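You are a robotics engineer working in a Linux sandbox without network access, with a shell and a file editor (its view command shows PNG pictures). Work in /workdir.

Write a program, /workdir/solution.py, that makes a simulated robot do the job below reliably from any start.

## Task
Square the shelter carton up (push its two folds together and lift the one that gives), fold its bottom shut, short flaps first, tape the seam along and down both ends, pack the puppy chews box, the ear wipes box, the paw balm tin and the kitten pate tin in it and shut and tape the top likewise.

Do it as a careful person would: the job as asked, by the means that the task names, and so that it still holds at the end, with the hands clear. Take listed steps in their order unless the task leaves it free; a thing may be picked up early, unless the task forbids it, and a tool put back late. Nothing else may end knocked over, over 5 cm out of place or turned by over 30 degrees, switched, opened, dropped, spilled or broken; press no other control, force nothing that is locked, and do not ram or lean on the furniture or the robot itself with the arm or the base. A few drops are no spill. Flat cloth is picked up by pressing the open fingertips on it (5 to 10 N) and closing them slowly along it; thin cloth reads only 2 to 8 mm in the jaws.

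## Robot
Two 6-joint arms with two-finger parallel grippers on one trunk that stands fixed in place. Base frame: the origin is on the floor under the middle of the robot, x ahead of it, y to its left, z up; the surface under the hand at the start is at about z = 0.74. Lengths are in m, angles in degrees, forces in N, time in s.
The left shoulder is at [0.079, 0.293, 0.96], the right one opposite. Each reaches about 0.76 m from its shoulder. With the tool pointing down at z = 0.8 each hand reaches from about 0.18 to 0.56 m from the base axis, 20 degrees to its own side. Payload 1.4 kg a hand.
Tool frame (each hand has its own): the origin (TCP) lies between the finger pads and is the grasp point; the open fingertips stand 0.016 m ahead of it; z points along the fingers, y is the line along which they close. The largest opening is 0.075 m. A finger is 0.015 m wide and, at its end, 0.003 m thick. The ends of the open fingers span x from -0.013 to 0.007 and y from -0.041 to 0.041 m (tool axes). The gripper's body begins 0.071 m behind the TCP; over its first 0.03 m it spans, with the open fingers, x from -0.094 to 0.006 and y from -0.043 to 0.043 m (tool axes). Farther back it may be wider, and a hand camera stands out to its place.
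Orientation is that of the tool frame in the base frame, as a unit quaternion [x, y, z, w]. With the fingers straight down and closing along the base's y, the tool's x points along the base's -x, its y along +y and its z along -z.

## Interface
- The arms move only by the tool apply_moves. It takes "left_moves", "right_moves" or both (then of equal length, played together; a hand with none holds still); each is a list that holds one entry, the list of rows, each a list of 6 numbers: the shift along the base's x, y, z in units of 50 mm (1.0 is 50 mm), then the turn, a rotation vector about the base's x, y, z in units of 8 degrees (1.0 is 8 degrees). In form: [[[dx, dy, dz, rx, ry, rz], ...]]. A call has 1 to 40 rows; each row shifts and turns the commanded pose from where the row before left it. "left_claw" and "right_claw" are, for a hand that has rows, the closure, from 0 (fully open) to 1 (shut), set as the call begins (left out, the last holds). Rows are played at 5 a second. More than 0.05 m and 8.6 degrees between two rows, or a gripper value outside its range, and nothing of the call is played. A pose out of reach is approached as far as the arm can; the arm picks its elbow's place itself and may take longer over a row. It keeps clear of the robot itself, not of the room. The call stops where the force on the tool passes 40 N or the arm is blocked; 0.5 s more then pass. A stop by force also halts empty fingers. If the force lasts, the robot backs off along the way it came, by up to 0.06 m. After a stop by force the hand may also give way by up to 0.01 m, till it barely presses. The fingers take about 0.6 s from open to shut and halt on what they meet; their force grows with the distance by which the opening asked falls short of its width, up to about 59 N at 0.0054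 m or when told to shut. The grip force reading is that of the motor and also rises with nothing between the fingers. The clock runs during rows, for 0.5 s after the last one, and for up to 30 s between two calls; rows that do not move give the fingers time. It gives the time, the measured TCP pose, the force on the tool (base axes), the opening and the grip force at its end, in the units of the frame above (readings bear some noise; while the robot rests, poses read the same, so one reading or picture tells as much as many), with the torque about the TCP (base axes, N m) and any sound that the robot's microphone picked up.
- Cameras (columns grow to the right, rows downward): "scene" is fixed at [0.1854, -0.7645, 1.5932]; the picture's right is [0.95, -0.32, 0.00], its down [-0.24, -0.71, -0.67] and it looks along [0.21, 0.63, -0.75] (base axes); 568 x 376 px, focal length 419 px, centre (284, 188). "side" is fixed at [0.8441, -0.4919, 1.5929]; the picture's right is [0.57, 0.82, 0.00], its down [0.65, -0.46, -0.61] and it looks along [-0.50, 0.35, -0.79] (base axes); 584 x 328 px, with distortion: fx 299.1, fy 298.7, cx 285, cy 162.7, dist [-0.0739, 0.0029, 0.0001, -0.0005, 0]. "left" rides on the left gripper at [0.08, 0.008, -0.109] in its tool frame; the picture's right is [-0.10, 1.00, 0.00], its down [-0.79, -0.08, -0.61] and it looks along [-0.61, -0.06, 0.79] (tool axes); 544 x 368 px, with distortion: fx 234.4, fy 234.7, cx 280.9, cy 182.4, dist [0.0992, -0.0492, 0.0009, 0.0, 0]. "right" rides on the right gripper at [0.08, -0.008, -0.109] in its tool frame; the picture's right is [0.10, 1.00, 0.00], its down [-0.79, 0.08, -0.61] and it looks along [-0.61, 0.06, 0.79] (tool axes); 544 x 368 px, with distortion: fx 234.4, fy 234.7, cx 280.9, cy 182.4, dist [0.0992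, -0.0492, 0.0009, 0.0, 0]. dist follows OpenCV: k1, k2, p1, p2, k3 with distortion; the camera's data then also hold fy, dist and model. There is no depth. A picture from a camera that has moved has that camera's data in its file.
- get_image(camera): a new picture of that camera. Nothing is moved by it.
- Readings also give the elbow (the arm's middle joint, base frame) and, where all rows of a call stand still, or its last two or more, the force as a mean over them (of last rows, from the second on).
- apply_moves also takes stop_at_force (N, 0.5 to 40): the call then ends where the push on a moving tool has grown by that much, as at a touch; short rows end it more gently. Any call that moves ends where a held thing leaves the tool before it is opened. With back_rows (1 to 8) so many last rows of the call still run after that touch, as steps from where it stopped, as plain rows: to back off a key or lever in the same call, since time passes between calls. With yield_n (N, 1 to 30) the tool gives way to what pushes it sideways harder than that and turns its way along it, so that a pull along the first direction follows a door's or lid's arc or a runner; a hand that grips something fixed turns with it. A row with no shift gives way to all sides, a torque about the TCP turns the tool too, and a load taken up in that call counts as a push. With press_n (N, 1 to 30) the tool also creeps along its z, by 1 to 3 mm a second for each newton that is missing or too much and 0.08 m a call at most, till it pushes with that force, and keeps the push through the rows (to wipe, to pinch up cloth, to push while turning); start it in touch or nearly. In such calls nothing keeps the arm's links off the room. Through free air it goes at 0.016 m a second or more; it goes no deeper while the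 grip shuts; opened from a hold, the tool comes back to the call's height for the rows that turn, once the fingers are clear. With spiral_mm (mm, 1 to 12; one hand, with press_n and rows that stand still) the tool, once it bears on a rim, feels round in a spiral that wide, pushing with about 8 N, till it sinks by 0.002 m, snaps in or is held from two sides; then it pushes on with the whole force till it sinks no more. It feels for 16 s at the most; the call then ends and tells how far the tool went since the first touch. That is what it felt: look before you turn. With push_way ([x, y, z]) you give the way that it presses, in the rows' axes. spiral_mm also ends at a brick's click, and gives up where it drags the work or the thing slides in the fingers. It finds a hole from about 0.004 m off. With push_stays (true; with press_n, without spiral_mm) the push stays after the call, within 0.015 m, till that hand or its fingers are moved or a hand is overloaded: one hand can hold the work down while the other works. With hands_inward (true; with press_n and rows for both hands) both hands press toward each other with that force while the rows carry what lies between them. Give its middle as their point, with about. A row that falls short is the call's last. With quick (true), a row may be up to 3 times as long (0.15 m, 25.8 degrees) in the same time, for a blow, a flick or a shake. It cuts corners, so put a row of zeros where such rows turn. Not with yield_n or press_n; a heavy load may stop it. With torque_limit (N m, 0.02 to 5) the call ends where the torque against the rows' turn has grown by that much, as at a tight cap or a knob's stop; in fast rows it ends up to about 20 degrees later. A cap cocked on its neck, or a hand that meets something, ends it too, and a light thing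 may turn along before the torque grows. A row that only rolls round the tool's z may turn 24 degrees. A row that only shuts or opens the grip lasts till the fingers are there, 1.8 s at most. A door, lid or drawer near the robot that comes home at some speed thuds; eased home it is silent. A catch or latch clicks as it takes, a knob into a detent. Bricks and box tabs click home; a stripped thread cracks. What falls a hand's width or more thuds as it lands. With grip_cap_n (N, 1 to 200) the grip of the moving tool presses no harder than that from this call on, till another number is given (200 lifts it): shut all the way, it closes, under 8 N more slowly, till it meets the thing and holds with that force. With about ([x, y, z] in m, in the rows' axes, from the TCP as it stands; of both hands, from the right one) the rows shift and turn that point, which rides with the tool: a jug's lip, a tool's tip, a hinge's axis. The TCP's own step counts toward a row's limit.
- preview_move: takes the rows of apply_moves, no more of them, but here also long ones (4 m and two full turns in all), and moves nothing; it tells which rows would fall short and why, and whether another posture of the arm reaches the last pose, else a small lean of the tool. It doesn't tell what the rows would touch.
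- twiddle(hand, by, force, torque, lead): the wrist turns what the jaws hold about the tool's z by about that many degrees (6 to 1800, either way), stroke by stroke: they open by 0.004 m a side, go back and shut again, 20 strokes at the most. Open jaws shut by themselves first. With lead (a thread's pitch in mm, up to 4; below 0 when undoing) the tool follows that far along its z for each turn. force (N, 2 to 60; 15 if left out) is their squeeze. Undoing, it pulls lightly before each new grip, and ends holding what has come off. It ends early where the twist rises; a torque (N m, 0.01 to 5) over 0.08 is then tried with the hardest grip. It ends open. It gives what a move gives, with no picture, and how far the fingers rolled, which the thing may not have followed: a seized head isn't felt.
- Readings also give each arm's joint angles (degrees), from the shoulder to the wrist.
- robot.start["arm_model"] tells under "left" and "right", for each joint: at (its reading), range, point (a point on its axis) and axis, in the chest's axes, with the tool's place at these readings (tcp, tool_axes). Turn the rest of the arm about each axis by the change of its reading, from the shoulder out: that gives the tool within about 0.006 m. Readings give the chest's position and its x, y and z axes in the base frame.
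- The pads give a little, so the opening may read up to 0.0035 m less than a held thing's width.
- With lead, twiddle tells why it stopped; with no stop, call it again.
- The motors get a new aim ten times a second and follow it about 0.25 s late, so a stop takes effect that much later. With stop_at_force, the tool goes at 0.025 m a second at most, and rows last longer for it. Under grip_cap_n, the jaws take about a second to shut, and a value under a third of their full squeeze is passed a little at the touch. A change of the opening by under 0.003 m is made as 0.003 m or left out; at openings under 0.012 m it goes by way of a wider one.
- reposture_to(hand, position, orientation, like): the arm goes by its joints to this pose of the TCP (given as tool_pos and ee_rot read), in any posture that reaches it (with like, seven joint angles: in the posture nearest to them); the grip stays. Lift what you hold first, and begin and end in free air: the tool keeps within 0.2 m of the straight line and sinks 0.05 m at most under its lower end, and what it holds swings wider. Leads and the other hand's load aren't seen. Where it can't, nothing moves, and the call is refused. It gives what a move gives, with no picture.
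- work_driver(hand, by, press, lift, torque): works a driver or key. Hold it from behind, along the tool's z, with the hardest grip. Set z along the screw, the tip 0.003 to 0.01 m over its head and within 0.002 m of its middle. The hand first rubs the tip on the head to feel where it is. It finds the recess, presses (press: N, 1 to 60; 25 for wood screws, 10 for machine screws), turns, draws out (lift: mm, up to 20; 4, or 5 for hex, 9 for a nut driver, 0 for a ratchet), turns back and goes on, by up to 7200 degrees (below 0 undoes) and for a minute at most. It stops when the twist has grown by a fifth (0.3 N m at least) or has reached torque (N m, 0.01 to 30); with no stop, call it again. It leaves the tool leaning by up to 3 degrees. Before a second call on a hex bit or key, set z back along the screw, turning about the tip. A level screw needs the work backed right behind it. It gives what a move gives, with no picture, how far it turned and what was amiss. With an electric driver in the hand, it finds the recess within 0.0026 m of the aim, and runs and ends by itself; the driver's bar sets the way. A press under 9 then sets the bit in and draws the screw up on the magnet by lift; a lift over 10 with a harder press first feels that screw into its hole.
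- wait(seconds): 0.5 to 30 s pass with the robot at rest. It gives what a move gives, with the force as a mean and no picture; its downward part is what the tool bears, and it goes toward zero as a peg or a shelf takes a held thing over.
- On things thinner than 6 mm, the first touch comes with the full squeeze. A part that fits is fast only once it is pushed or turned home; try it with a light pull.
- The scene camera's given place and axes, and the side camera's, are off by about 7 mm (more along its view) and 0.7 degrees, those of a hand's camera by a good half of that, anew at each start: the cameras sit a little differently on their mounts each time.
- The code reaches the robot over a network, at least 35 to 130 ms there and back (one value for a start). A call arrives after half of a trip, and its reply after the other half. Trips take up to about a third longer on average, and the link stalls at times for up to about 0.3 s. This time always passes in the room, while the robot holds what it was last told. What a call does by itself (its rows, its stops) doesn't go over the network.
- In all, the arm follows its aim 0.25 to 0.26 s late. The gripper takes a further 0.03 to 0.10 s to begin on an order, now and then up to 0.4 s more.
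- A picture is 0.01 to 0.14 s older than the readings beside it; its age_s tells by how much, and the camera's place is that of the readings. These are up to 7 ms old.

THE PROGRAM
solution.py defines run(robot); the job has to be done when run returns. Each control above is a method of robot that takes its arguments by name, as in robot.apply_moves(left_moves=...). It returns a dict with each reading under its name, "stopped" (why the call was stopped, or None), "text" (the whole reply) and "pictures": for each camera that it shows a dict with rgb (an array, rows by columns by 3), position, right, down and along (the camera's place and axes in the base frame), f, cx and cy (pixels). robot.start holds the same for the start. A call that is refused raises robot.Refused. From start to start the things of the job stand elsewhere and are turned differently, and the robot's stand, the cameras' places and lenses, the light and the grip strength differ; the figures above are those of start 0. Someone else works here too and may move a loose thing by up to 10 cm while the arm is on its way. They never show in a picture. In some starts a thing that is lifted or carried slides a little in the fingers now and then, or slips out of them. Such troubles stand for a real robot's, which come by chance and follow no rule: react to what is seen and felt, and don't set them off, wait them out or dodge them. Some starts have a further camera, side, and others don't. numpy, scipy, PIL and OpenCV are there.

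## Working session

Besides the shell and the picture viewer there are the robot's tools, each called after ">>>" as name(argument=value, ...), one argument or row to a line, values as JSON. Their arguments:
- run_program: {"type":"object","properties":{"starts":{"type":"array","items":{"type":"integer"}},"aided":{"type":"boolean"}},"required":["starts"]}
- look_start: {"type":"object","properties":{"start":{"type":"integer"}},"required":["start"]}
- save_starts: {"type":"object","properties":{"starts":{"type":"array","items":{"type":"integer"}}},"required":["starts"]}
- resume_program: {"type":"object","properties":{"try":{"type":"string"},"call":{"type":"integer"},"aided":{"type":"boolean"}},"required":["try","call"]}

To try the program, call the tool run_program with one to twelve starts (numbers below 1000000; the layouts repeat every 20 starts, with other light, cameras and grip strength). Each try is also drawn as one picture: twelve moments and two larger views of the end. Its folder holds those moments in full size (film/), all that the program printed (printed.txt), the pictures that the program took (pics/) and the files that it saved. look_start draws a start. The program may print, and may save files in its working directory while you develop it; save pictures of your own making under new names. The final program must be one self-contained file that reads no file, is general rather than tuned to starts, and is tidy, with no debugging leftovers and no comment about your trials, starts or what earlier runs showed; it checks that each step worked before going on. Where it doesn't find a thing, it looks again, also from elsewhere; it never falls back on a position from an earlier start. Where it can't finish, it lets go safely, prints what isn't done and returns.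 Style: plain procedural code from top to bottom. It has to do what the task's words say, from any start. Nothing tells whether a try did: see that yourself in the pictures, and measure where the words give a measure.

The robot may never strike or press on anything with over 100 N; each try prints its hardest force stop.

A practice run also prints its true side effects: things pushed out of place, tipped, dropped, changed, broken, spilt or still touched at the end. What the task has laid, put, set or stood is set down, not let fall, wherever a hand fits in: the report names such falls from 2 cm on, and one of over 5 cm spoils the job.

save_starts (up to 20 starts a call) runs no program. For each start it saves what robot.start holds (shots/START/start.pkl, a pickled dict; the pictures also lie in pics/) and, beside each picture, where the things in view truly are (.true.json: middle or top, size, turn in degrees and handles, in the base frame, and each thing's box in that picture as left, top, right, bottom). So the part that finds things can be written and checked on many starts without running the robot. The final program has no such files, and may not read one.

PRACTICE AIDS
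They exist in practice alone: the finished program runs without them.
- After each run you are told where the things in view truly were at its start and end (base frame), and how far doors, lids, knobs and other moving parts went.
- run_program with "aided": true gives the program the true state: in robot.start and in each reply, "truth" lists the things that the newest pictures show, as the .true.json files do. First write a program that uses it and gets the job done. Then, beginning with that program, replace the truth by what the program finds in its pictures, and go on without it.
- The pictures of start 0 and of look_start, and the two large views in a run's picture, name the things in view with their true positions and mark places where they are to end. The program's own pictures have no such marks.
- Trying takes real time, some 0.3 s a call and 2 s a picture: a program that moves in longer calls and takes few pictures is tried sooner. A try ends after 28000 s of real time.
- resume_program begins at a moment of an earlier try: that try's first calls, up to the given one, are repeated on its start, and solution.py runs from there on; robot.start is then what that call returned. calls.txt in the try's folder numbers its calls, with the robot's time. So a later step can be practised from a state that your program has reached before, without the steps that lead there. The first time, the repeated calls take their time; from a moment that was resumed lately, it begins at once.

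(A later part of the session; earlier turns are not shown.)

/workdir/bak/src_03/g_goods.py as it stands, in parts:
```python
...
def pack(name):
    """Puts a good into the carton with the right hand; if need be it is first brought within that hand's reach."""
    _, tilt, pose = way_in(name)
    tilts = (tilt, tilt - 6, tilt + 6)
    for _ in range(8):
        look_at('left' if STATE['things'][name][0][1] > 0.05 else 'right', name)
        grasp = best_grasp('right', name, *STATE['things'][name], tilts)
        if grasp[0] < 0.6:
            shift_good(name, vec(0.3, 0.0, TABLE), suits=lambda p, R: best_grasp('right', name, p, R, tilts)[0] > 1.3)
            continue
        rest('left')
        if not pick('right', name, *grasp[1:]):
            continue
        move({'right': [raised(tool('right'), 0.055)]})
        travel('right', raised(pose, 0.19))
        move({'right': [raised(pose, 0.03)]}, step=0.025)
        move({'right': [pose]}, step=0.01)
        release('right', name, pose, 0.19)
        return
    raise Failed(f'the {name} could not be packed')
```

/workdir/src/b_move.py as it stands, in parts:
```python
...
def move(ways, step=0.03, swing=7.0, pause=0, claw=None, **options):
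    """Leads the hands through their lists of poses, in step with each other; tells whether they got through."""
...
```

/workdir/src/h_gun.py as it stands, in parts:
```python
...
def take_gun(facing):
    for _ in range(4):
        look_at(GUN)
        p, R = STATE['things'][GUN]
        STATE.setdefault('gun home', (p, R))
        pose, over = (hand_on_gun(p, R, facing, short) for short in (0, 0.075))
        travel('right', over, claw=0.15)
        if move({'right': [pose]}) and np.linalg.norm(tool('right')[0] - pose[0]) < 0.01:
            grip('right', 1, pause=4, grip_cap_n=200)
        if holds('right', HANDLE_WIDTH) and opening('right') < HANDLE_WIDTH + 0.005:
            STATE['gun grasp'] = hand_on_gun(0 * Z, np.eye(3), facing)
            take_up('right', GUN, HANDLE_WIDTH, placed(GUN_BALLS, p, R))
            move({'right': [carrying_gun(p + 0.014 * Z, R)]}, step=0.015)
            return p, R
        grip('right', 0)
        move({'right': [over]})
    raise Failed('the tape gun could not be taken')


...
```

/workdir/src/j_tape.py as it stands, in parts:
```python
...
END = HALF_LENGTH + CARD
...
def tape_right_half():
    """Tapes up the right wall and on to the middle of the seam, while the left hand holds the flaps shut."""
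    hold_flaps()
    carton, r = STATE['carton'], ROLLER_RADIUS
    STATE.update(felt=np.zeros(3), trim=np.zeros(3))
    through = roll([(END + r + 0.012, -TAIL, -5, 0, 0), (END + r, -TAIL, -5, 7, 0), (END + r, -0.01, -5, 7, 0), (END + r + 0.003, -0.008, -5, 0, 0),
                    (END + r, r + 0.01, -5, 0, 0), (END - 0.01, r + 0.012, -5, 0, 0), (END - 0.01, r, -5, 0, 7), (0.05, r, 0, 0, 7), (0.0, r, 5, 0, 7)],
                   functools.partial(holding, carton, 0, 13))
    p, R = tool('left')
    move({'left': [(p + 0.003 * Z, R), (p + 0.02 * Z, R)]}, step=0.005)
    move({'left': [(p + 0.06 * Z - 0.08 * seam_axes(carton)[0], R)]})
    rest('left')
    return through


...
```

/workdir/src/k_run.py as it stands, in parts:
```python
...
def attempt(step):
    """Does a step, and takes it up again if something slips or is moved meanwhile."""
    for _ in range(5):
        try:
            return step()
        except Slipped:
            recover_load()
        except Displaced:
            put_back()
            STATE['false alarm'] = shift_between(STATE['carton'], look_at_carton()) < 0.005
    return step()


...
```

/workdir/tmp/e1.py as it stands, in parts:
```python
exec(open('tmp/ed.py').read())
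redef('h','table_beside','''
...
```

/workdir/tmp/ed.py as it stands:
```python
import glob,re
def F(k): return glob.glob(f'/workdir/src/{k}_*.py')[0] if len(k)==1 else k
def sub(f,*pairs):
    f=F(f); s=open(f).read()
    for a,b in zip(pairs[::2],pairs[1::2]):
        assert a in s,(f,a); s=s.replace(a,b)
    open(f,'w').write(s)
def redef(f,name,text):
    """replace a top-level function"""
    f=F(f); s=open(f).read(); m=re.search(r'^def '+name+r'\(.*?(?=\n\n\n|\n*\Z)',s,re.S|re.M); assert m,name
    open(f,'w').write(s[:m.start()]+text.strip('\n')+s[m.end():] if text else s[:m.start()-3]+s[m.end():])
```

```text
truly, parts that move: shelter carton left bottom flap turns from 90 (shut) to 0 (open) degrees: 0 at the start, 0 to 155.6 on the way, 89.7 at the end; shelter carton front bottom flap turns from 90 (shut) to 0 (open) degrees: 0 at the start, -0.4 to 90.4 on the way, 90 at the end; shelter carton left wall turns from 90 (shut) to 0 (open) degrees: 2 at the start, 2 to 135 on the way, 89.7 at the end; shelter carton back bottom flap turns from 90 (shut) to 0 (open) degrees: 0 at the start, -0.9 to 90.3 on the way, 90 at the end; shelter carton back wall turns from 90 (shut) to 0 (open) degrees: 178 at the start, 45 to 178 on the way, 90.3 at the end; shelter carton left top flap turns from 90 (shut) to 0 (open) degrees: 0 at the start, -0.8 to 138.6 on the way, 90 at the end; shelter carton front top flap turns from 90 (shut) to 0 (open) degrees: 0 at the start, -1 to 90.4 on the way, 90.3 at the end; shelter carton back top flap turns from 90 (shut) to 0 (open) degrees: 0 at the start, -0.2 to 90.4 on the way, 90.3 at the end

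start 51: the program ran to its end; ended at 1106 s after 510 calls; force stops 0; side effects: none; picture: runs/083_start51/film.png
truly, at the start (base frame, m): shelter carton middle [0.423, -0.143, 0.742], turned -91.0 degrees; puppy chews box middle [0.387, 0.04, 0.757], turned -53.0 degrees; shelter carton inside top [0.379, -0.142, 0.818], turned -91.0 degrees; ear wipes box middle [0.555, 0.145, 0.753], turned 108.0 degrees; paw balm tin middle [0.421, 0.171, 0.755], turned 9.0 degrees; kitten pate tin middle [0.517, 0.038, 0.757], turned -133.0 degrees; shelter carton left bottom flap middle [0.339, -0.106, 0.748], turned to 0.0 degrees (shut 90.0, open 0.0); shelter carton front bottom flap middle [0.334, -0.141, 0.742], turned to 0.0 degrees (shut 90.0, open 0.0); shelter carton back bottom flap middle [0.331, -0.291, 0.751], turned to 0.0 degrees (shut 90.0, open 0.0); shelter carton left wall middle [0.424, -0.108, 0.748], turned to 2.0 degrees (shut 90.0, open 0.0); treat tube middle [0.376, 0.361, 0.781], turned -89.0 degrees; shelter carton right bottom flap middle [0.334, -0.326, 0.744], turned to -0.0 degrees (shut 90.0, open 0.0); shelter carton back wall middle [0.42, -0.293, 0.751], turned to 178.0 degrees (shut 90.0, open 0.0); treat tube middle [0.485, 0.353, 0.781], turned -86.0 degrees; shelter carton right wall middle [0.419, -0.328, 0.744], turned to 2.0 degrees (shut 90.0, open 0.0); shelter carton left top flap middle [0.509, -0.109, 0.748], turned to 0.0 degrees (shut 90.0, open 0.0)
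truly, at the end (base frame, m): shelter carton middle [0.475, -0.138, 0.792], turned -52.0 degrees; puppy chews box middle [0.414, -0.112, 0.764], turned -146.0 degrees; shelter carton inside top [0.414, -0.185, 0.748], turned -52.0 degrees; ear wipes box middle [0.467, -0.182, 0.759], turned 40.0 degrees; paw balm tin middle [0.371, -0.173, 0.762], turned -160.0 degrees; kitten pate tin middle [0.432, -0.243, 0.764], turned -164.0 degrees; shelter carton left top flap middle [0.37, -0.127, 0.839], turned to 90.0 degrees (shut 90.0, open 0.0); shelter carton left wall middle [0.346, -0.097, 0.792], turned to 89.6 degrees (shut 90.0, open 0.0); shelter carton back top flap middle [0.384, -0.21, 0.843], turned to 90.3 degrees (shut 90.0, open 0.0); shelter carton front top flap middle [0.445, -0.162, 0.843], turned to 90.3 degrees (shut 90.0, open 0.0); shelter carton left bottom flap middle [0.37, -0.127, 0.745], turned to 89.7 degrees (shut 90.0, open 0.0); shelter carton back wall middle [0.354, -0.233, 0.792], turned to 90.4 degrees (shut 90.0, open 0.0); shelter carton right top flap middle [0.46, -0.244, 0.839], turned to 90.0 degrees (shut 90.0, open 0.0); shelter carton back bottom flap middle [0.384, -0.21, 0.742], turned to 90.0 degrees (shut 90.0, open 0.0); shelter carton front bottom flap middle [0.445, -0.162, 0.742], turned to 90.0 degrees (shut 90.0, open 0.0); shelter carton right wall middle [0.483, -0.274, 0.792], turned to 89.6 degrees (shut 90.0, open 0.0)
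truly, parts that move: shelter carton left bottom flap turns from 90 (shut) to 0 (open) degrees: 0 at the start, 0 to 155.3 on the way, 89.7 at the end; shelter carton front bottom flap turns from 90 (shut) to 0 (open) degrees: 0 at the start, 0 to 90.4 on the way, 90 at the end; shelter carton back bottom flap turns from 90 (shut) to 0 (open) degrees: 0 at the start, 0 to 90.4 on the way, 90 at the end; shelter carton left wall turns from 90 (shut) to 0 (open) degrees: 2 at the start, 2 to 135 on the way, 89.6 at the end; shelter carton right bottom flap turns from 90 (shut) to 0 (open) degrees: -0 at the start, -0 to 154.8 on the way, 89.7 at the end; shelter carton back wall turns from 90 (shut) to 0 (open) degrees: 178 at the start, 45 to 178 on the way, 90.4 at the end; shelter carton right wall turns from 90 (shut) to 0 (open) degrees: 2 at the start, 2 to 91.7 on the way, 89.6 at the end; shelter carton left top flap turns from 90 (shut) to 0 (open) degrees: 0 at the start, -3.6 to 138.7 on the way, 90 at the end

start 52: the program ran to its end; ended at 1074 s after 497 calls; force stops 0; side effects: none; picture: runs/083_start52/film.png
truly, at the start (base frame, m): shelter carton middle [0.483, -0.15, 0.742], turned -98.0 degrees; puppy chews box middle [0.399, 0.021, 0.757], turned -103.0 degrees; shelter carton inside top [0.439, -0.143, 0.818], turned -98.0 degrees; ear wipes box middle [0.539, 0.104, 0.753], turned 135.0 degrees; paw balm tin middle [0.563, 0.212, 0.755], turned 3.0 degrees; kitten pate tin middle [0.629, 0.002, 0.757], turned 51.0 degrees; shelter carton front bottom flap middle [0.395, -0.137, 0.742], turned to 0.0 degrees (shut 90.0, open 0.0); shelter carton left bottom flap middle [0.404, -0.103, 0.748], turned to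 0.0 degrees (shut 90.0, open 0.0); shelter carton back bottom flap middle [0.374, -0.285, 0.751], turned to 0.0 degrees (shut 90.0, open 0.0); shelter carton left wall middle [0.488, -0.115, 0.748], turned to 2.0 degrees (shut 90.0, open 0.0); keeper cap middle [0.494, 0.476, 0.749], turned -101.0 degrees; shelter carton right bottom flap middle [0.373, -0.32, 0.744], turned to -0.0 degrees (shut 90.0, open 0.0); treat tube middle [0.462, 0.337, 0.781], turned -91.0 degrees; shelter carton back wall middle [0.462, -0.298, 0.751], turned to 178.0 degrees (shut 90.0, open 0.0); shelter carton right wall middle [0.457, -0.333, 0.744], turned to 2.0 degrees (shut 90.0, open 0.0); shelter carton left top flap middle [0.572, -0.127, 0.748], turned to 0.0 degrees (shut 90.0, open 0.0)
truly, at the end (base frame, m): shelter carton middle [0.503, -0.136, 0.792], turned -50.0 degrees; puppy chews box middle [0.444, -0.117, 0.764], turned 36.0 degrees; shelter carton inside top [0.444, -0.185, 0.748], turned -50.0 degrees; ear wipes box middle [0.498, -0.182, 0.76], turned -139.0 degrees; paw balm tin middle [0.398, -0.173, 0.762], turned -104.0 degrees; kitten pate tin middle [0.467, -0.24, 0.764], turned 115.0 degrees; shelter carton left top flap middle [0.397, -0.129, 0.839], turned to 90.0 degrees (shut 90.0, open 0.0); shelter carton left wall middle [0.372, -0.099, 0.792], turned to 89.7 degrees (shut 90.0, open 0.0); shelter carton back top flap middle [0.415, -0.21, 0.843], turned to 90.3 degrees (shut 90.0, open 0.0); shelter carton front top flap middle [0.474, -0.16, 0.843], turned to 90.3 degrees (shut 90.0, open 0.0); shelter carton left bottom flap middle [0.397, -0.129, 0.745], turned to 89.7 degrees (shut 90.0, open 0.0); shelter carton back wall middle [0.386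, -0.235, 0.792], turned to 90.3 degrees (shut 90.0, open 0.0); shelter carton right top flap middle [0.492, -0.242, 0.839], turned to 90.0 degrees (shut 90.0, open 0.0); shelter carton back bottom flap middle [0.415, -0.21, 0.742], turned to 90.0 degrees (shut 90.0, open 0.0); shelter carton front bottom flap middle [0.474, -0.16, 0.742], turned to 90.0 degrees (shut 90.0, open 0.0); shelter carton right wall middle [0.516, -0.271, 0.792], turned to 89.7 degrees (shut 90.0, open 0.0)
truly, parts that move: shelter carton front bottom flap turns from 90 (shut) to 0 (open) degrees: 0 at the start, -1 to 90.4 on the way, 90 at the end; shelter carton left bottom flap turns from 90 (shut) to 0 (open) degrees: 0 at the start, 0 to 155.6 on the way, 89.7 at the end; shelter carton back bottom flap turns from 90 (shut) to 0 (open) degrees: 0 at the start, -1.5 to 90.3 on the way, 90 at the end; shelter carton left wall turns from 90 (shut) to 0 (open) degrees: 2 at the start, 2 to 135 on the way, 89.7 at the end; shelter carton right bottom flap turns from 90 (shut) to 0 (open) degrees: -0 at the start, -0 to 153.7 on the way, 89.7 at the end; shelter carton back wall turns from 90 (shut) to 0 (open) degrees: 178 at the start, 45 to 178 on the way, 90.3 at the end; shelter carton right wall turns from 90 (shut) to 0 (open) degrees: 2 at the start, 2 to 135 on the way, 89.7 at the end; shelter carton left top flap turns from 90 (shut) to 0 (open) degrees: 0 at the start, -2.7 to 138.6 on the way, 90 at the end

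start 36: the program ran to its end; ended at 1112 s after 507 calls; force stops 0; side effects: none; picture: runs/083_start36/film.png
truly, at the start (base frame, m): shelter carton middle [0.421, -0.128, 0.742], turned -71.0 degrees; puppy chews box middle [0.363, 0.118, 0.757], turned -179.0 degrees; shelter carton inside top [0.379, -0.142, 0.818], turned -71.0 degrees; ear wipes box middle [0.416, 0.223, 0.753], turned -166.0 degrees; paw balm tin middle [0.503, 0.268, 0.755], turned -110.0 degrees; kitten pate tin middle [0.55, 0.102, 0.757], turned 112.0 degrees; shelter carton left bottom flap middle [0.329, -0.123, 0.748], turned to 0.0 degrees (shut 90.0, open 0.0); shelter carton front bottom flap middle [0.337, -0.157, 0.742], turned to 0.0 degrees (shut 90.0, open 0.0); shelter carton left wall middle [0.409, -0.095, 0.748], turned to 2.0 degrees (shut 90.0, open 0.0); shelter carton back bottom flap middle [0.387, -0.299, 0.751], turned to 0.0 degrees (shut 90.0, open 0.0); shelter carton back wall middle [0.471, -0.269, 0.751], turned to 178.0 degrees (shut 90.0, open 0.0); shelter carton left top flap middle [0.49, -0.066, 0.748], turned to 0.0 degrees (shut 90.0, open 0.0); shelter carton front top flap middle [0.505, -0.098, 0.742], turned to 0.0 degrees (shut 90.0, open 0.0); shelter carton right bottom flap middle [0.402, -0.33, 0.744], turned to -0.0 degrees (shut 90.0, open 0.0); shelter carton back top flap middle [0.555, -0.24, 0.751], turned to 0.0 degrees (shut 90.0, open 0.0); treat tube middle [0.337, 0.371, 0.781], turned -82.0 degrees
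truly, at the end (base frame, m): shelter carton middle [0.475, -0.137, 0.792], turned -53.0 degrees; puppy chews box middle [0.421, -0.123, 0.764], turned 30.0 degrees; shelter carton inside top [0.414, -0.183, 0.748], turned -53.0 degrees; ear wipes box middle [0.474, -0.188, 0.76], turned -145.0 degrees; paw balm tin middle [0.368, -0.169, 0.762], turned -111.0 degrees; kitten pate tin middle [0.421, -0.221, 0.764], turned -155.0 degrees; shelter carton left top flap middle [0.371, -0.124, 0.839], turned to 90.0 degrees (shut 90.0, open 0.0); shelter carton left wall middle [0.347, -0.094, 0.792], turned to 89.2 degrees (shut 90.0, open 0.0); shelter carton back top flap middle [0.384, -0.207, 0.843], turned to 90.3 degrees (shut 90.0, open 0.0); shelter carton front top flap middle [0.445, -0.16, 0.843], turned to 90.3 degrees (shut 90.0, open 0.0); shelter carton left bottom flap middle [0.371, -0.124, 0.745], turned to 89.7 degrees (shut 90.0, open 0.0); shelter carton back wall middle [0.353, -0.23, 0.792], turned to 90.8 degrees (shut 90.0, open 0.0); shelter carton right top flap middle [0.458, -0.243, 0.839], turned to 90.2 degrees (shut 90.0, open 0.0); shelter carton back bottom flap middle [0.384, -0.207, 0.742], turned to 90.0 degrees (shut 90.0, open 0.0); shelter carton front bottom flap middle [0.445, -0.16, 0.742], turned to 90.0 degrees (shut 90.0, open 0.0); shelter carton right wall middle [0.481, -0.273, 0.792], turned to 89.2 degrees (shut 90.0, open 0.0)
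truly, parts that move: shelter carton left bottom flap turns from 90 (shut) to 0 (open) degrees: 0 at the start, 0 to 155.7 on the way, 89.7 at the end; shelter carton front bottom flap turns from 90 (shut) to 0 (open) degrees: 0 at the start, 0 to 90.3 on the way, 90 at the end; shelter carton left wall turns from 90 (shut) to 0 (open) degrees: 2 at the start, 2 to 135 on the way, 89.2 at the end; shelter carton back bottom flap turns from 90 (shut) to 0 (open) degrees: 0 at the start, -0.3 to 90.3 on the way, 90 at the end; shelter carton back wall turns from 90 (shut) to 0 (open) degrees: 178 at the start, 45 to 178 on the way, 90.8 at the end; shelter carton left top flap turns from 90 (shut) to 0 (open) degrees: 0 at the start, -0.1 to 138.6 on the way, 90 at the end; shelter carton front top flap turns from 90 (shut) to 0 (open) degrees: 0 at the start, -1.1 to 90.4 on the way, 90.3 at the end; shelter carton right bottom flap turns from 90 (shut) to 0 (open) degrees: -0 at the start, -0 to 154.1 on the way, 89.7 at the end

start 77: the program ran to its end; ended at 1076 s after 510 calls; force stops 0; side effects: none; picture: runs/083_start77/film.png
truly, at the start (base frame, m): shelter carton middle [0.472, -0.051, 0.742], turned -85.0 degrees; puppy chews box middle [0.444, 0.123, 0.757], turned -167.0 degrees; shelter carton inside top [0.428, -0.055, 0.818], turned -85.0 degrees; ear wipes box middle [0.48, 0.302, 0.753], turned -33.0 degrees; paw balm tin middle [0.608, 0.119, 0.755], turned -97.0 degrees; kitten pate tin middle [0.347, 0.239, 0.757], turned -154.0 degrees; shelter carton front bottom flap middle [0.384, -0.059, 0.742], turned to 0.0 degrees (shut 90.0, open 0.0); shelter carton back bottom flap middle [0.396, -0.208, 0.751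], turned to 0.0 degrees (shut 90.0, open 0.0); shelter carton left bottom flap middle [0.384, -0.023, 0.748], turned to 0.0 degrees (shut 90.0, open 0.0); treat tube middle [0.337, 0.409, 0.781], turned -82.0 degrees; treat tube middle [0.447, 0.414, 0.781], turned -79.0 degrees; shelter carton back wall middle [0.485, -0.2, 0.751], turned to 178.0 degrees (shut 90.0, open 0.0); shelter carton left wall middle [0.469, -0.016, 0.748], turned to 2.0 degrees (shut 90.0, open 0.0); treat tube middle [0.559, 0.403, 0.781], turned -93.0 degrees; shelter carton front top flap middle [0.561, -0.043, 0.742], turned to 0.0 degrees (shut 90.0, open 0.0); shelter carton left top flap middle [0.554, -0.009, 0.748], turned to 0.0 degrees (shut 90.0, open 0.0)
truly, at the end (base frame, m): shelter carton middle [0.474, -0.137, 0.792], turned -53.0 degrees; puppy chews box middle [0.413, -0.117, 0.764], turned 31.0 degrees; shelter carton inside top [0.413, -0.184, 0.748], turned -53.0 degrees; ear wipes box middle [0.471, -0.187, 0.76], turned -144.0 degrees; paw balm tin middle [0.37, -0.176, 0.762], turned -68.0 degrees; kitten pate tin middle [0.421, -0.218, 0.763], turned -75.0 degrees; shelter carton left top flap middle [0.369, -0.126, 0.839], turned to 90.0 degrees (shut 90.0, open 0.0); shelter carton left wall middle [0.345, -0.096, 0.792], turned to 89.1 degrees (shut 90.0, open 0.0); shelter carton back top flap middle [0.383, -0.209, 0.843], turned to 90.3 degrees (shut 90.0, open 0.0); shelter carton front top flap middle [0.443, -0.16, 0.843], turned to 90.3 degrees (shut 90.0, open 0.0); shelter carton left bottom flap middle [0.369, -0.126, 0.745], turned to 89.7 degrees (shut 90.0, open 0.0); shelter carton back wall middle [0.353, -0.232, 0.792], turned to 90.9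 degrees (shut 90.0, open 0.0); shelter carton right top flap middle [0.458, -0.243, 0.839], turned to 90.3 degrees (shut 90.0, open 0.0); shelter carton back bottom flap middle [0.383, -0.209, 0.742], turned to 90.0 degrees (shut 90.0, open 0.0); shelter carton front bottom flap middle [0.443, -0.16, 0.742], turned to 90.0 degrees (shut 90.0, open 0.0); shelter carton right wall middle [0.481, -0.273, 0.792], turned to 89.1 degrees (shut 90.0, open 0.0)
truly, parts that move: shelter carton front bottom flap turns from 90 (shut) to 0 (open) degrees: 0 at the start, 0 to 90.4 on the way, 90 at the end; shelter carton back bottom flap turns from 90 (shut) to 0 (open) degrees: 0 at the start, 0 to 90.3 on the way, 90 at the end; shelter carton left bottom flap turns from 90 (shut) to 0 (open) degrees: 0 at the start, 0 to 155.2 on the way, 89.7 at the end; shelter carton back wall turns from 90 (shut) to 0 (open) degrees: 178 at the start, 45 to 178 on the way, 90.9 at the end; shelter carton left wall turns from 90 (shut) to 0 (open) degrees: 2 at the start, 2 to 135 on the way, 89.1 at the end; shelter carton front top flap turns from 90 (shut) to 0 (open) degrees: 0 at the start, -1 to 90.3 on the way, 90.3 at the end; shelter carton left top flap turns from 90 (shut) to 0 (open) degrees: 0 at the start, -2.3 to 138.6 on the way, 90 at the end; shelter carton back top flap turns from 90 (shut) to 0 (open) degrees: 0 at the start, -0.9 to 90.4 on the way, 90.3 at the end

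start 38: the program ran to its end; ended at 969 s after 463 calls; force stops 0; side effects: none; picture: runs/083_start38/film.png
truly, at the start (base frame, m): puppy chews box middle [0.49, 0.182, 0.757], turned 55.0 degrees; shelter carton inside top [0.436, -0.147, 0.818], turned -126.0 degrees; ear wipes box middle [0.34, 0.042, 0.753], turned 151.0 degrees; paw balm tin middle [0.506, 0.022, 0.755], turned 160.0 degrees; kitten pate tin middle [0.339, 0.143, 0.757], turned -67.0 degrees; treat tube middle [0.355, 0.317, 0.781], turned -87.0 degrees; shelter carton back bottom flap middle [0.311, -0.241, 0.751], turned to 0.0 degrees (shut 90.0, open 0.0); treat tube middle [0.465, 0.312, 0.781], turned -84.0 degrees; shelter carton right bottom flap middle [0.294, -0.272, 0.744], turned to -0.0 degrees (shut 90.0, open 0.0); shelter carton front bottom flap middle [0.4, -0.12, 0.742], turned to 0.0 degrees (shut 90.0, open 0.0); shelter carton left bottom flap middle [0.424, -0.095, 0.748], turned to 0.0 degrees (shut 90.0, open 0.0); shelter carton back wall middle [0.383, -0.294, 0.751], turned to 178.0 degrees (shut 90.0, open 0.0); shelter carton right wall middle [0.362, -0.322, 0.744], turned to 2.0 degrees (shut 90.0, open 0.0); shelter carton left wall middle [0.493, -0.145, 0.748], turned to 2.0 degrees (shut 90.0, open 0.0); treat tube middle [0.575, 0.292, 0.781], turned -98.0 degrees; shelter carton back top flap middle [0.454, -0.347, 0.751], turned to 0.0 degrees (shut 90.0, open 0.0)
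truly, at the end (base frame, m): shelter carton middle [0.473, -0.133, 0.792], turned -53.0 degrees; puppy chews box middle [0.412, -0.118, 0.764], turned 33.0 degrees; shelter carton inside top [0.412, -0.179, 0.748], turned -53.0 degrees; ear wipes box middle [0.465, -0.186, 0.76], turned 36.0 degrees; paw balm tin middle [0.367, -0.173, 0.762], turned -108.0 degrees; kitten pate tin middle [0.409, -0.212, 0.763], turned 133.0 degrees; shelter carton left top flap middle [0.369, -0.121, 0.839], turned to 90.0 degrees (shut 90.0, open 0.0); shelter carton left wall middle [0.345, -0.091, 0.792], turned to 89.1 degrees (shut 90.0, open 0.0); shelter carton back top flap middle [0.382, -0.204, 0.843], turned to 90.3 degrees (shut 90.0, open 0.0); shelter carton front top flap middle [0.443, -0.156, 0.843], turned to 90.3 degrees (shut 90.0, open 0.0); shelter carton left bottom flap middle [0.369, -0.121, 0.745], turned to 89.7 degrees (shut 90.0, open 0.0); shelter carton back wall middle [0.352, -0.227, 0.792], turned to 90.9 degrees (shut 90.0, open 0.0); shelter carton back bottom flap middle [0.382, -0.204, 0.742], turned to 90.0 degrees (shut 90.0, open 0.0); shelter carton right wall middle [0.48, -0.27, 0.792], turned to 89.1 degrees (shut 90.0, open 0.0); red tape gun middle [0.463, -0.553, 0.769], turned 2.0 degrees; treat tube middle [0.355, 0.317, 0.781], turned -87.0 degrees
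truly, parts that move: shelter carton back bottom flap turns from 90 (shut) to 0 (open) degrees: 0 at the start, -1.5 to 90.3 on the way, 90 at the end; shelter carton right bottom flap turns from 90 (shut) to 0 (open) degrees: -0 at the start, -0 to 153.3 on the way, 89.8 at the end; shelter carton front bottom flap turns from 90 (shut) to 0 (open) degrees: 0 at the start, -1.5 to 90.3 on the way, 90.1 at the end; shelter carton left bottom flap turns from 90 (shut) to 0 (open) degrees: 0 at the start, 0 to 155.8 on the way, 89.7 at the end; shelter carton back wall turns from 90 (shut) to 0 (open) degrees: 178 at the start, 45 to 178 on the way, 90.9 at the end; shelter carton right wall turns from 90 (shut) to 0 (open) degrees: 2 at the start, 2 to 89.2 on the way, 89.1 at the end; shelter carton left wall turns from 90 (shut) to 0 (open) degrees: 2 at the start, 2 to 135 on the way, 89.1 at the end; shelter carton back top flap turns from 90 (shut) to 0 (open) degrees: 0 at the start, 0 to 90.3 on the way, 90.3 at the end

start 39: the program ran to its end; ended at 1243 s after 566 calls; force stops 0; side effects: none; picture: runs/083_start39/film.png
truly, at the start (base frame, m): shelter carton middle [0.331, -0.218, 0.742], turned -82.0 degrees; puppy chews box middle [0.287, 0.02, 0.757], turned -150.0 degrees; shelter carton inside top [0.287, -0.224, 0.818], turned -82.0 degrees; ear wipes box middle [0.409, 0.184, 0.753], turned 84.0 degrees; paw balm tin middle [0.391, 0.096, 0.755], turned -149.0 degrees; kitten pate tin middle [0.466, -0.004, 0.757], turned 49.0 degrees; shelter carton left wall middle [0.326, -0.183, 0.748], turned to 2.0 degrees (shut 90.0, open 0.0); shelter carton left bottom flap middle [0.242, -0.195, 0.748], turned to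 0.0 degrees (shut 90.0, open 0.0); shelter carton front bottom flap middle [0.243, -0.23, 0.742], turned to 0.0 degrees (shut 90.0, open 0.0); shelter carton left top flap middle [0.41, -0.172, 0.748], turned to 0.0 degrees (shut 90.0, open 0.0); shelter carton front top flap middle [0.419, -0.206, 0.742], turned to 0.0 degrees (shut 90.0, open 0.0); treat tube middle [0.256, 0.29, 0.781], turned -86.0 degrees; keeper cap middle [0.276, 0.43, 0.749], turned -96.0 degrees; shelter carton back wall middle [0.352, -0.367, 0.751], turned to 178.0 degrees (shut 90.0, open 0.0); treat tube middle [0.366, 0.287, 0.781], turned -83.0 degrees; shelter carton back bottom flap middle [0.264, -0.379, 0.751], turned to 0.0 degrees (shut 90.0, open 0.0)
truly, at the end (base frame, m): shelter carton middle [0.452, -0.144, 0.792], turned -52.0 degrees; puppy chews box middle [0.393, -0.123, 0.764], turned 35.0 degrees; shelter carton inside top [0.392, -0.192, 0.748], turned -52.0 degrees; ear wipes box middle [0.451, -0.195, 0.76], turned -145.0 degrees; paw balm tin middle [0.351, -0.182, 0.762], turned -79.0 degrees; kitten pate tin middle [0.396, -0.222, 0.763], turned -156.0 degrees; shelter carton left top flap middle [0.347, -0.134, 0.839], turned to 90.0 degrees (shut 90.0, open 0.0); shelter carton left wall middle [0.323, -0.104, 0.792], turned to 89.4 degrees (shut 90.0, open 0.0); shelter carton back top flap middle [0.362, -0.216, 0.843], turned to 90.2 degrees (shut 90.0, open 0.0); shelter carton front top flap middle [0.422, -0.168, 0.843], turned to 90.3 degrees (shut 90.0, open 0.0); shelter carton left bottom flap middle [0.347, -0.134, 0.745], turned to 89.7 degrees (shut 90.0, open 0.0); shelter carton back wall middle [0.332, -0.24, 0.792], turned to 90.6 degrees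 (shut 90.0, open 0.0); shelter carton back bottom flap middle [0.362, -0.216, 0.742], turned to 90.0 degrees (shut 90.0, open 0.0); shelter carton front bottom flap middle [0.422, -0.168, 0.742], turned to 90.0 degrees (shut 90.0, open 0.0); shelter carton right wall middle [0.461, -0.281, 0.792], turned to 89.4 degrees (shut 90.0, open 0.0); red tape gun middle [0.372, -0.534, 0.769], turned -3.0 degrees
truly, parts that move: shelter carton left wall turns from 90 (shut) to 0 (open) degrees: 2 at the start, 2 to 135 on the way, 89.4 at the end; shelter carton left bottom flap turns from 90 (shut) to 0 (open) degrees: 0 at the start, 0 to 155.2 on the way, 89.7 at the end; shelter carton front bottom flap turns from 90 (shut) to 0 (open) degrees: 0 at the start, 0 to 90.3 on the way, 90 at the end; shelter carton left top flap turns from 90 (shut) to 0 (open) degrees: 0 at the start, -2.6 to 138.6 on the way, 90 at the end; shelter carton front top flap turns from 90 (shut) to 0 (open) degrees: 0 at the start, -0.1 to 90.4 on the way, 90.3 at the end; shelter carton back wall turns from 90 (shut) to 0 (open) degrees: 178 at the start, 45 to 178 on the way, 90.6 at the end; shelter carton back bottom flap turns from 90 (shut) to 0 (open) degrees: 0 at the start, 0 to 90.3 on the way, 90 at the end; shelter carton back top flap turns from 90 (shut) to 0 (open) degrees: 0 at the start, 0 to 90.4 on the way, 90.2 at the end
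```

```bash
cd /workdir && cat runs/083_*/printed.txt | head -20; cat tmp/s.sh; grep -H "slip\|Slip\|Displ\|FAIL\|  !" runs/083_*/sum.txt | cut -c6-170; python3 tmp/tq.py 083
```

```text
#!/bin/bash
# summaries of a run (default: the latest)
cd /workdir; n=${1:-$(ls runs | tail -1 | cut -c1-3)}; for d in runs/${n/_/_start}*; do echo "== $d"; tail -${2:-60} $d/sum.txt; done
083_start36/sum.txt:   !323 travel stopped: stopped in row 12 (left hand): the held thing left the tool; 
083_start50/sum.txt:   !416 lift_gun stopped: stopped in row 4 (right hand): the held thing left the tool; 
083_start66/sum.txt:[2@55][3@55]   !61 pick stopped: stopped in row 3 (right hand): the held thing left the tool; 
083_start67/sum.txt:[1@45][2@55][3@55]   !63 shift_good stopped: stopped in row 5 (left hand): the held thing left the tool; t
083_start67/sum.txt:   !379 travel stopped: stopped in row 8 (left hand): the held thing left the tool; t
083_start67/sum.txt:   !426 pick stopped: stopped in row 3 (left hand): the held thing left the tool; t
083_start67/sum.txt:   !465 pick stopped: stopped in row 3 (left hand): the held thing left the tool; t
083_start67/sum.txt:   !527 pick stopped: stopped in row 3 (right hand): the held thing left the tool; 
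/workdir/runs/083_start39 passes 3
```

```bash
cd /workdir && grep -n -B8 -A22 '!416' runs/083_start50/log.txt | cut -c1-170; echo; grep -n -B4 -A6 '!323' runs/083_start36/log.txt | cut -c1-170; cat runs/083_start39/sum.txt | cut -c1-250
```

```text
418-410 travel |r 423,-566,939 F-2,1,0 w75
419-## spot gun 0.72 err -1,-3 a1
420-412 travel |r 367,-663,822 F-1,1,1 w64 | C 413,-186,792 y37 p90 r0 s90 b90,90,90,90 t47,48,87,89
421-413 take_gun |r 397,-649,754 F-1,1,3
422-414 take_gun |r 397,-649,753 F-1,1,0 w22
423-415 take_gun |r 397,-648,767 F1,-2,-5
424-##    *416 lift_gun tape slid -42,0,66
425-416 lift_gun |r 403,-648,831 F0,1,-1
426:##    !416 lift_gun stopped: stopped in row 4 (right hand): the held thing left the tool; 
427-##    416 SLIPPED tape gun
428-417 release |r 403,-648,831 F0,0,0 w30
429-418 recover_load |l 300,-81,957 F0,-1,0 |r 400,-641,933 F0,0,-1
430-419 travel |r 339,-632,926 F0,-1,0 w75
431-420 travel |r 339,-639,930 F0,1,-1
432-## spot gun 0.71 err 1,-1 a1
433-422 travel |r 325,-673,901 F-1,2,0 w75
434-423 travel |r 326,-673,899 F0,0,1
435-## spot gun 0.75 err -2,-1 a0
436-425 travel |r 373,-610,938 F1,-1,1 w75
437-426 travel |r 374,-609,937 F0,-1,1
438-## spot gun 0.72 err -1,-3 a1
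439-428 travel |r 370,-670,824 F-2,2,-1 w64
440-429 travel |r 370,-669,823 F0,-1,0
441-430 take_gun |r 400,-653,757 F-1,2,-1
442-431 take_gun |r 399,-654,757 F0,1,0 w22
443-432 take_gun |r 399,-654,770 F1,0,-5
444-433 lift_gun |r 399,-655,829 F0,0,-4
445-434 travel |r 546,-332,1008 F2,-1,-5 | C 413,-187,792 y37 p90 r0 s90 b90,90,90,90 t47,48,87,89
446-436 travel |l 487,-243,1028 F-1,2,-1 w75 | C 413,-186,792 y37 p90 r0 s90 b90,90,90,90 t47,48,87,89
447-438 travel |l 450,-270,1022 F1,-1,1 w75 | C 413,-187,792 y37 p90 r-0 s90 b90,90,90,90 t47,48,87,89
448-##    439 gauge -2,-1,3,0,-5 -> 0,5,-1,-1,-2

326-322 pick |l 496,270,805 F0,0,-1 | C 412,-165,793 y1 p90 r0 s88 b90,90,90,90 t1,1,0,0
327-   322 pick balm left 40,0,0 True
328-##    *323 travel balm slid 20,43,43
329-323 travel |l 338,42,805 F-1,0,1 | C 413,-165,792 y1 p90 r0 s88 b90,90,90,90 t1,1,0,0
330:##    !323 travel stopped: stopped in row 12 (left hand): the held thing left the tool; 
331-##    323 SLIPPED paw balm tin
332-324 release |l 337,42,805 F-1,0,1 w60
333-325 recover_load |l 335,42,933 F0,1,-1 |r 240,-580,1062 F0,0,0
334-326 travel |l 372,-46,981 F-2,2,-1
335-327 travel |l 375,-45,979 F0,0,0
336-329 travel |r 350,-337,939 F0,0,0
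[0@0]   39 calibrated 0.77 look 0.00 err -2,1,0
[1@45][2@55][3@55][4@75][5@127][6@149][7@160][8@172][9@192]   205 gauge -4,0,1,-2,-7 -> -3,4,3,2,0
[10@252]   280 look 0.56 err -1,3,0 y-1 s-1 f8,8,0,1 TRUE C 391,-172,819 y8 p-180 r0 s89 b90,90,90,90 t1,1,0,0
[11@280][12@302][13@326][14@351][15@367][16@383][17@398][18@410][19@430]   443 gauge -9,1,2,0,-3 -> -3,6,0,1,2
   494 bare 2
   507 gauge -8,2,2,0,-4 -> -2,5,1,1,1
[20@553]END @566 t1243
```

View /workdir/tmp/m.png

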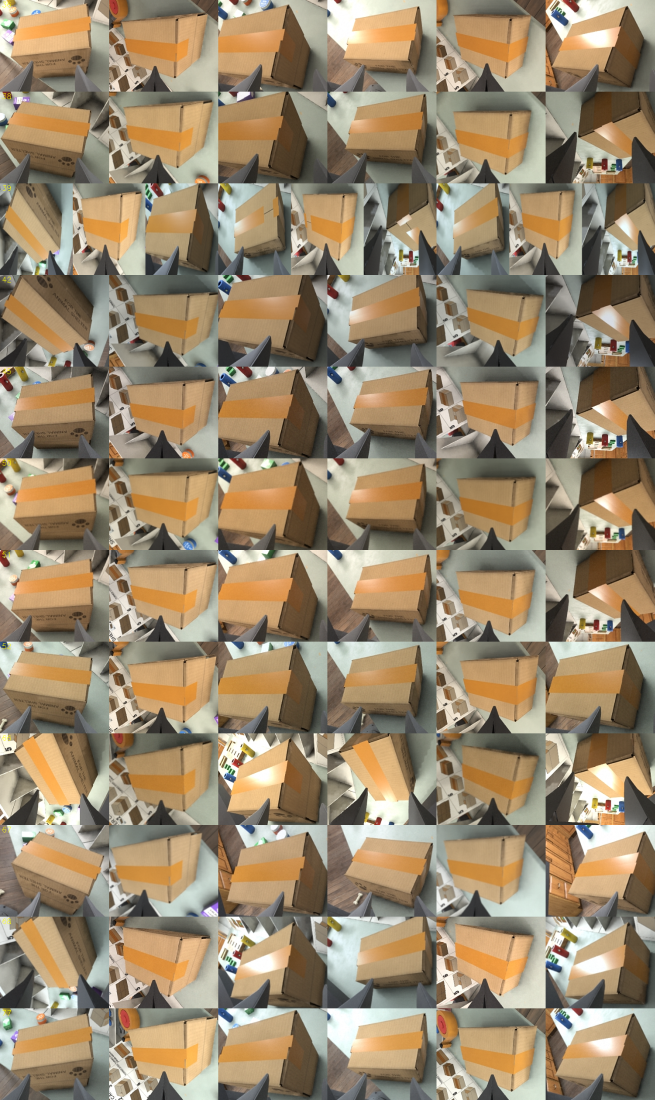

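View /workdir/runs/083_start77/film.png

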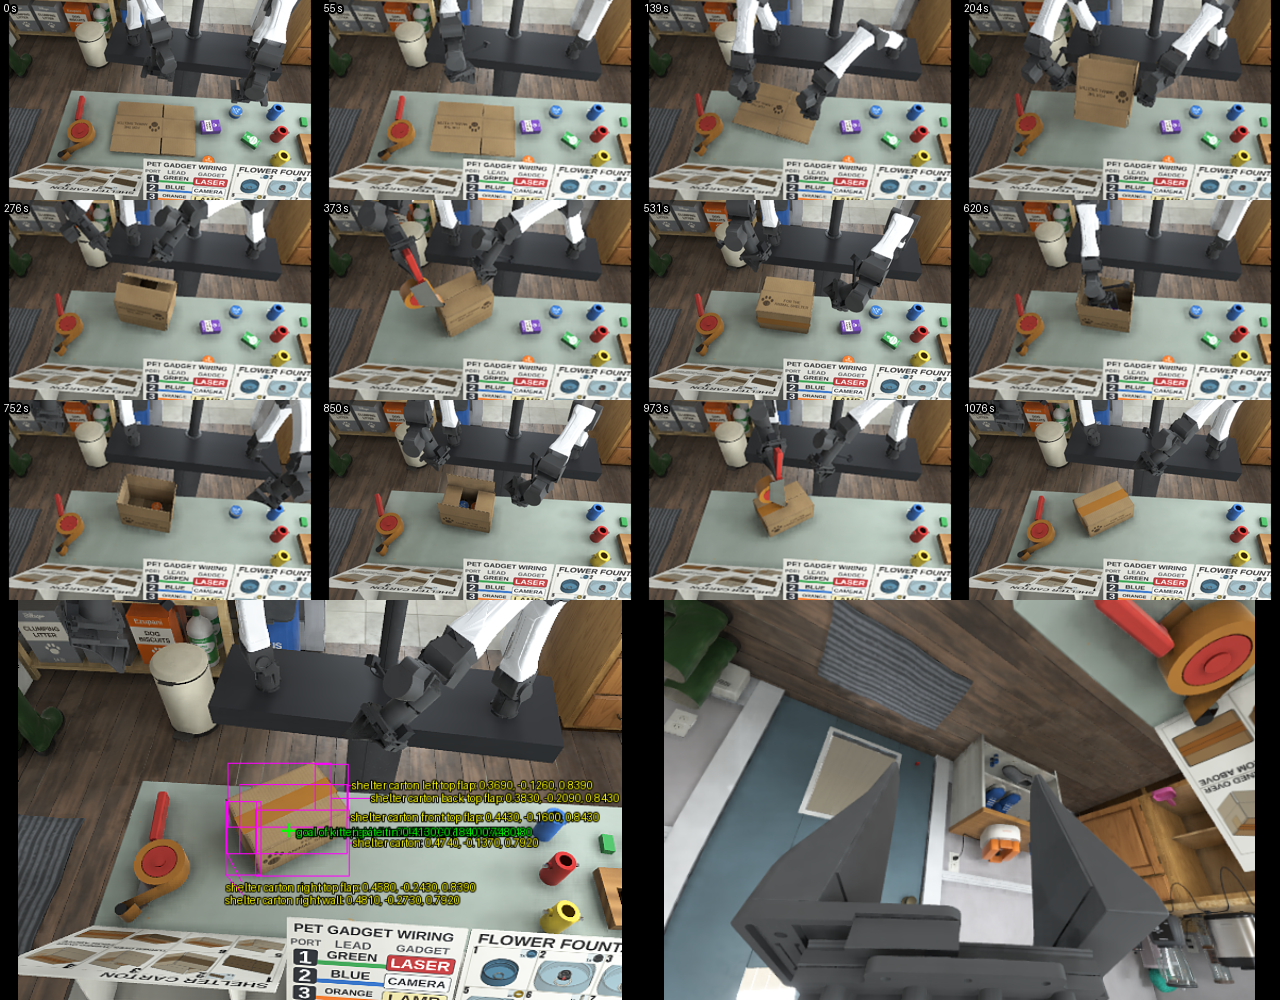

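```bash
cd /workdir && grep -n -A52 '443 gauge' runs/083_start39/log.txt | cut -c1-175 | sed 's/^[0-9]*-//' | head -30
```

```text
445:##    443 gauge -9,1,2,0,-3 -> -3,6,0,1,2
444 travel |l 341,-120,924 F0,1,-1 w75 | C 393,-189,792 y37 p90 r0 s89 b90,90,90,90 t46,47,87,88
445 hold_flaps |l 337,-115,870 F0,0,5 | C 393,-188,792 y37 p90 r0 s89 b90,90,90,90 t60,59,88,88
446 hold_flaps |l 335,-114,855 F1,-2,7 w56 | C 393,-188,792 y37 p90 r0 s89 b90,90,90,90 t79,78,89,89
447 hold_flaps |l 333,-113,843 F-2,1,16 w37 | C 393,-188,792 y37 p90 r0 s89 b90,90,90,90 t90,90,90,90
448 hold_flaps |l 334,-113,842 F-3,3,21 w31 | C 393,-189,792 y37 p90 r0 s89 b90,90,90,90 t90,90,90,90
449 tape_right_half |l 334,-112,842 F-3,5,21 |r 517,-323,969 F1,-2,-4
##    roller 138,-52 err -5,-1,0 true 2,0,3 trim 0,0,0 felt 0,0,0
450 tape_right_half |l 334,-112,842 F-4,4,21 |r 520,-327,969 F0,0,-4
##    roller 138,-52 err 1,1,0 true 6,5,3 trim 4,0,0 felt 0,0,0
451 tape_right_half |l 335,-114,843 F-5,9,22 |r 507,-311,966 F3,-6,-4
   !451 tape_right_half heard: rip
##    roller 126,-52 err -7,0,-1 true -1,2,2 trim 4,0,0 felt 0,0,0
452 tape_right_half |l 335,-114,843 F-6,9,22 |r 505,-307,1008 F4,-5,-5
   !452 tape_right_half heard: rip
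##    roller 126,-10 err -7,1,-2 true -1,3,1 trim 4,0,0 felt -8,0,0
453 tape_right_half |l 334,-113,842 F-4,4,22 |r 510,-312,1014 F2,-1,-4
##    roller 128,-8 err -8,1,0 true -1,2,3 trim 4,0,0 felt -8,0,0
454 tape_right_half |l 334,-113,842 F-3,5,22 |r 508,-310,1042 F0,0,-5
##    roller 126,22 err -7,1,-1 true 0,2,1 trim 4,0,0 felt -8,0,0
455 tape_right_half |l 334,-113,842 F-3,4,22 |r 495,-294,1045 F2,-1,-3
##    roller 104,24 err -7,-1,0 true 1,-1,2 trim 4,0,0 felt -8,0,0
456 tape_right_half |l 334,-113,842 F-2,4,22 |r 495,-302,1026 F0,-1,-2
   !456 tape_right_half heard: rip
##    roller 104,12 err 8,-9,-8 true 14,-9,-4 trim 4,0,0 felt -8,0,0
457 tape_right_half |l 334,-113,842 F-3,3,23 |r 498,-297,1022 F3,-2,-3
##    roller 104,12 err 13,-6,-13 true 19,-5,-10 trim -5,8,0 felt -8,0,0
458 tape_right_half |l 334,-113,842 F-3,4,22 |r 499,-289,1023 F3,-3,-2
##    roller 104,12 err 12,-1,-13 true 18,-1,-9 trim -15,13,0 felt -8,0,0
459 tape_right_half |l 334,-113,842 F-3,4,21 |r 463,-223,1035 F1,0,5 | C 393,-189,792 y37 p90 r0 s89 b90,90,90,90 t90,90,91,91
```

```bash
cd /workdir && for f in runs/08[23]_*/log.txt runs/079_*/log.txt; do grep -A3 "roller 104,24" $f | grep "roller 104" | awk '{printf "%s:%s ", substr($3,5), $7} $3=="104,12"{printf "| "}'; done; echo; grep -n -A75 '443 gauge' runs/083_start39/log.txt | grep "roller\|snap" | cut -c1-175 | sed 's/^[0-9]*-//' | sed -n '10,24p'
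```

```text
24:-1,2,0 12:2,0,1 | 24:-1,1,0 12:1,-1,1 | 24:3,-2,0 12:3,-4,-1 | 24:1,-1,0 12:1,-1,0 | 24:0,1,2 12:1,-3,1 | 24:0,-1,-3 24:4,3,-1 12:2,3,0 | 24:6,1,-3 12:4,-1,0 | 24:3,1,-1 12:5,-5,1 | 24:-2,-2,0 24:2,3,1 12:4,-2,0 | 24:4,0,-1 12:4,-1,-1 | 24:4,4,-1 24:0,1,-3 24:2,-3,2 12:1,-3,1 | 24:3,1,0 12:2,0,1 | 24:6,-2,1 12:4,-5,-1 | 24:4,-10,-2 12:2,-12,0 | 24:1,-1,0 12:4,-2,1 | 24:0,0,3 12:1,-3,1 | 24:3,3,0 12:2,0,-1 | 24:3,-1,-2 12:3,-1,0 | 24:2,2,2 12:1,-1,1 | 24:2,-2,0 12:1,-4,1 | 24:2,3,3 12:3,-2,1 | 24:1,-1,2 12:14,-9,-4 | 24:1,2,2 12:1,1,2 | 24:0,-1,-5 12:0,2,0 | 24:1,-4,0 12:1,-6,0 | 24:0,5,1 12:-2,5,1 | 24:0,1,-2 12:0,-2,0 | 24:-1,-1,-1 12:0,-1,0 | 24:-4,0,-2 24:2,4,1 12:2,1,1 | 24:1,3,0 12:0,-1,1 | 24:2,0,0 12:2,-2,1 | 24:2,5,2 12:3,1,0 | 24:0,1,-1 12:1,1,0 | 24:3,1,0 12:3,-3,0 | 24:3,-1,0 12:4,-1,0 | 24:4,-6,-4 12:3,-7,-1 | 24:1,-9,-3 12:-1,-10,-1 | 24:5,3,3 12:3,-6,-1 | 24:-1,-5,1 12:-2,-7,1 | 24:0,3,-4 12:0,2,0 | 24:-1,-3,-2 12:-1,-6,0 | 24:0,-3,-4 12:-3,-4,-1 | 24:-3,-13,-4 12:-3,-15,1 | 24:3,0,-1 12:4,-2,-1 | 24:4,-6,-1 12:2,-6,0 | 24:-1,-1,0 12:-1,-4,1 | 24:-3,-1,0 12:-3,-7,1 | 24:0,-2,0 12:2,-7,-1 | 24:3,2,0 12:3,-3,-1 | 24:2,-3,-3 12:3,-3,0 | 24:-2,-1,0 12:-2,-1,1 | 24:1,-4,-1 12:1,-7,-1 | 24:-2,-6,-5 12:-2,-6,0 | 24:2,-1,-2 12:1,1,0 | 24:3,-2,1 12:1,-6,0 | 24:4,-4,-1 12:4,-7,0 | 24:4,3,2 12:2,-7,-1 | 
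##    roller 104,12 err 12,-1,-13 true 18,-1,-9 trim -15,13,0 felt -8,0,0
##    roller 50,12 err 2,23,-2 true 8,21,2 trim -15,13,0 felt -8,0,-8
   !460 tape_right_half heard: snap, rip
##    roller 50,12 err -8,15,-1 true -3,16,3 trim -20,3,0 felt -8,0,-8
##    roller 50,12 err -13,6,-1 true -9,6,2 trim -20,-6,0 felt -8,0,-8
##    roller 0,12 err -10,4,-1 true -4,2,2 trim -20,-6,0 felt -8,0,-8
##    roller -70,12 err -13,-5,-5 true -8,-5,1 trim -20,-6,0 felt 0,0,-8
##    roller -70,12 err -8,0,-5 true -5,0,0 trim -10,-3,0 felt 0,0,-8
##    roller -70,12 err -5,1,-5 true -2,2,0 trim -4,-3,0 felt 0,0,-8
##    roller -106,12 err 3,-4,-5 true 6,-3,0 trim -4,-3,0 felt 0,0,-8
##    roller -110,15 err -5,0,-8 true -2,0,-3 trim -4,-3,0 felt 0,0,-8
##    roller -134,14 err -8,0,-11 true -4,1,-6 trim -4,-3,0 felt 0,0,-8
##    roller -134,14 err -2,1,-8 true 0,2,-3 trim 3,-3,2 felt 0,0,-8
##    roller -134,-11 err -1,0,-9 true 2,2,-3 trim 3,-3,2 felt 0,0,-8
##    roller -126,-11 err -7,3,-12 true -6,5,-4 trim 3,-3,2 felt 0,0,-8
```

```bash
cd /workdir && for d in runs/083_*; do echo -n "${d##*t}: "; grep -h "^##  *\*" $d/log.txt | sed 's/^##  *\*//' | tr '\n' ';' | cut -c1-420; echo; done; grep -h "look\|calib" runs/083_*/sum.txt | sed 's/.*\] *//; s/TRUE.*//' | tr '\n' ';' | cut -c1-2500
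```

```text
36: 323 travel balm slid 20,43,43;384 lower_in pate slid 6,8,-6;

38: 341 lower_in pate slid -1,8,-8;

39: 
42: 288 lower_in carton moved 7,3,-2 y4;

45: 
50: 416 lift_gun tape slid -42,0,66;

51: 355 lower_in carton moved -5,5,-1 y-3;

52: 
66: 52 lay_gun tape slid 7,0,15;349 lower_in carton moved 8,5,-3 y5;380 lower_in carton moved -1,-6,0 y1;406 lower_in carton moved -6,7,-2 y-4;553 travel tape slid 2,-10,14;

67: 379 travel balm slid 74,-16,50;493 travel balm slid -6,-9,4;517 travel pate slid 11,10,5;

68: 314 drag_good chews moved 45,-36,0;341 lower_in carton moved -1,-7,0 y1;

77: 
39 calibrated 0.79 look 0.00 err -3,-5,0;39 calibrated 0.75 look 0.00 err -1,-3,0;39 calibrated 0.77 look 0.00 err -2,1,0;280 look 0.56 err -1,3,0 y-1 s-1 f8,8,0,1 ;39 calibrated 0.78 look 0.00 err -4,0,0;275 look 0.60 err -3,0,0 y-1 s-0 f1,2,2,-4 ;39 calibrated 0.76 look 0.00 err -2,-2,0;39 calibrated 0.78 look 0.00 err -3,-1,0;39 calibrated 0.74 look 0.00 err -3,1,0;39 calibrated 0.77 look 0.00 err -1,-2,0;137 look 0.57 err 0,-1,0 y-0 s1 f0,-1,3,-1 ;148 look 0.60 err 1,-2,0 y0 s1 f0,1,-7,-8 ;39 calibrated 0.75 look 0.00 err 0,-3,0;39 calibrated 0.76 look 0.00 err -2,-2,0;90 look 0.59 err 4,-6,0 y-0 s0 f1,0,0,0 ;39 calibrated 0.77 look 0.00 err -1,-3,-2;39 calibrated 0.74 look 0.00 err -2,0,0;122 look 0.59 err 0,0,0 y-0 s0 f0,-1,0,1 ;133 look 0.56 err -1,1,0 y0 s-0 f0,-1,-2,-4 ;
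```

```bash
cd /workdir && cat > tmp/e.py <<'E'
exec(open('tmp/ed.py').read())
sub('j','''(END - 0.01, r + 0.012, -5, 0, 0), (END - 0.01, r, -5, 0, 7)''','''(END - 0.02, r + 0.012, -5, 0, 0), (END - 0.02, r, -5, 0, 7)''')
sub('h','''if move({'right': [pose]}) and''','''if move({'right': [pose]}, step=0.016) and''')
sub('k','''    for _ in range(5):
        try:''','''    for _ in range(8):
        try:''')
E
python3 tmp/e.py; python3 build.py 9 from=083_45 step=9
```

```text
resume 083_start45 call 159
```

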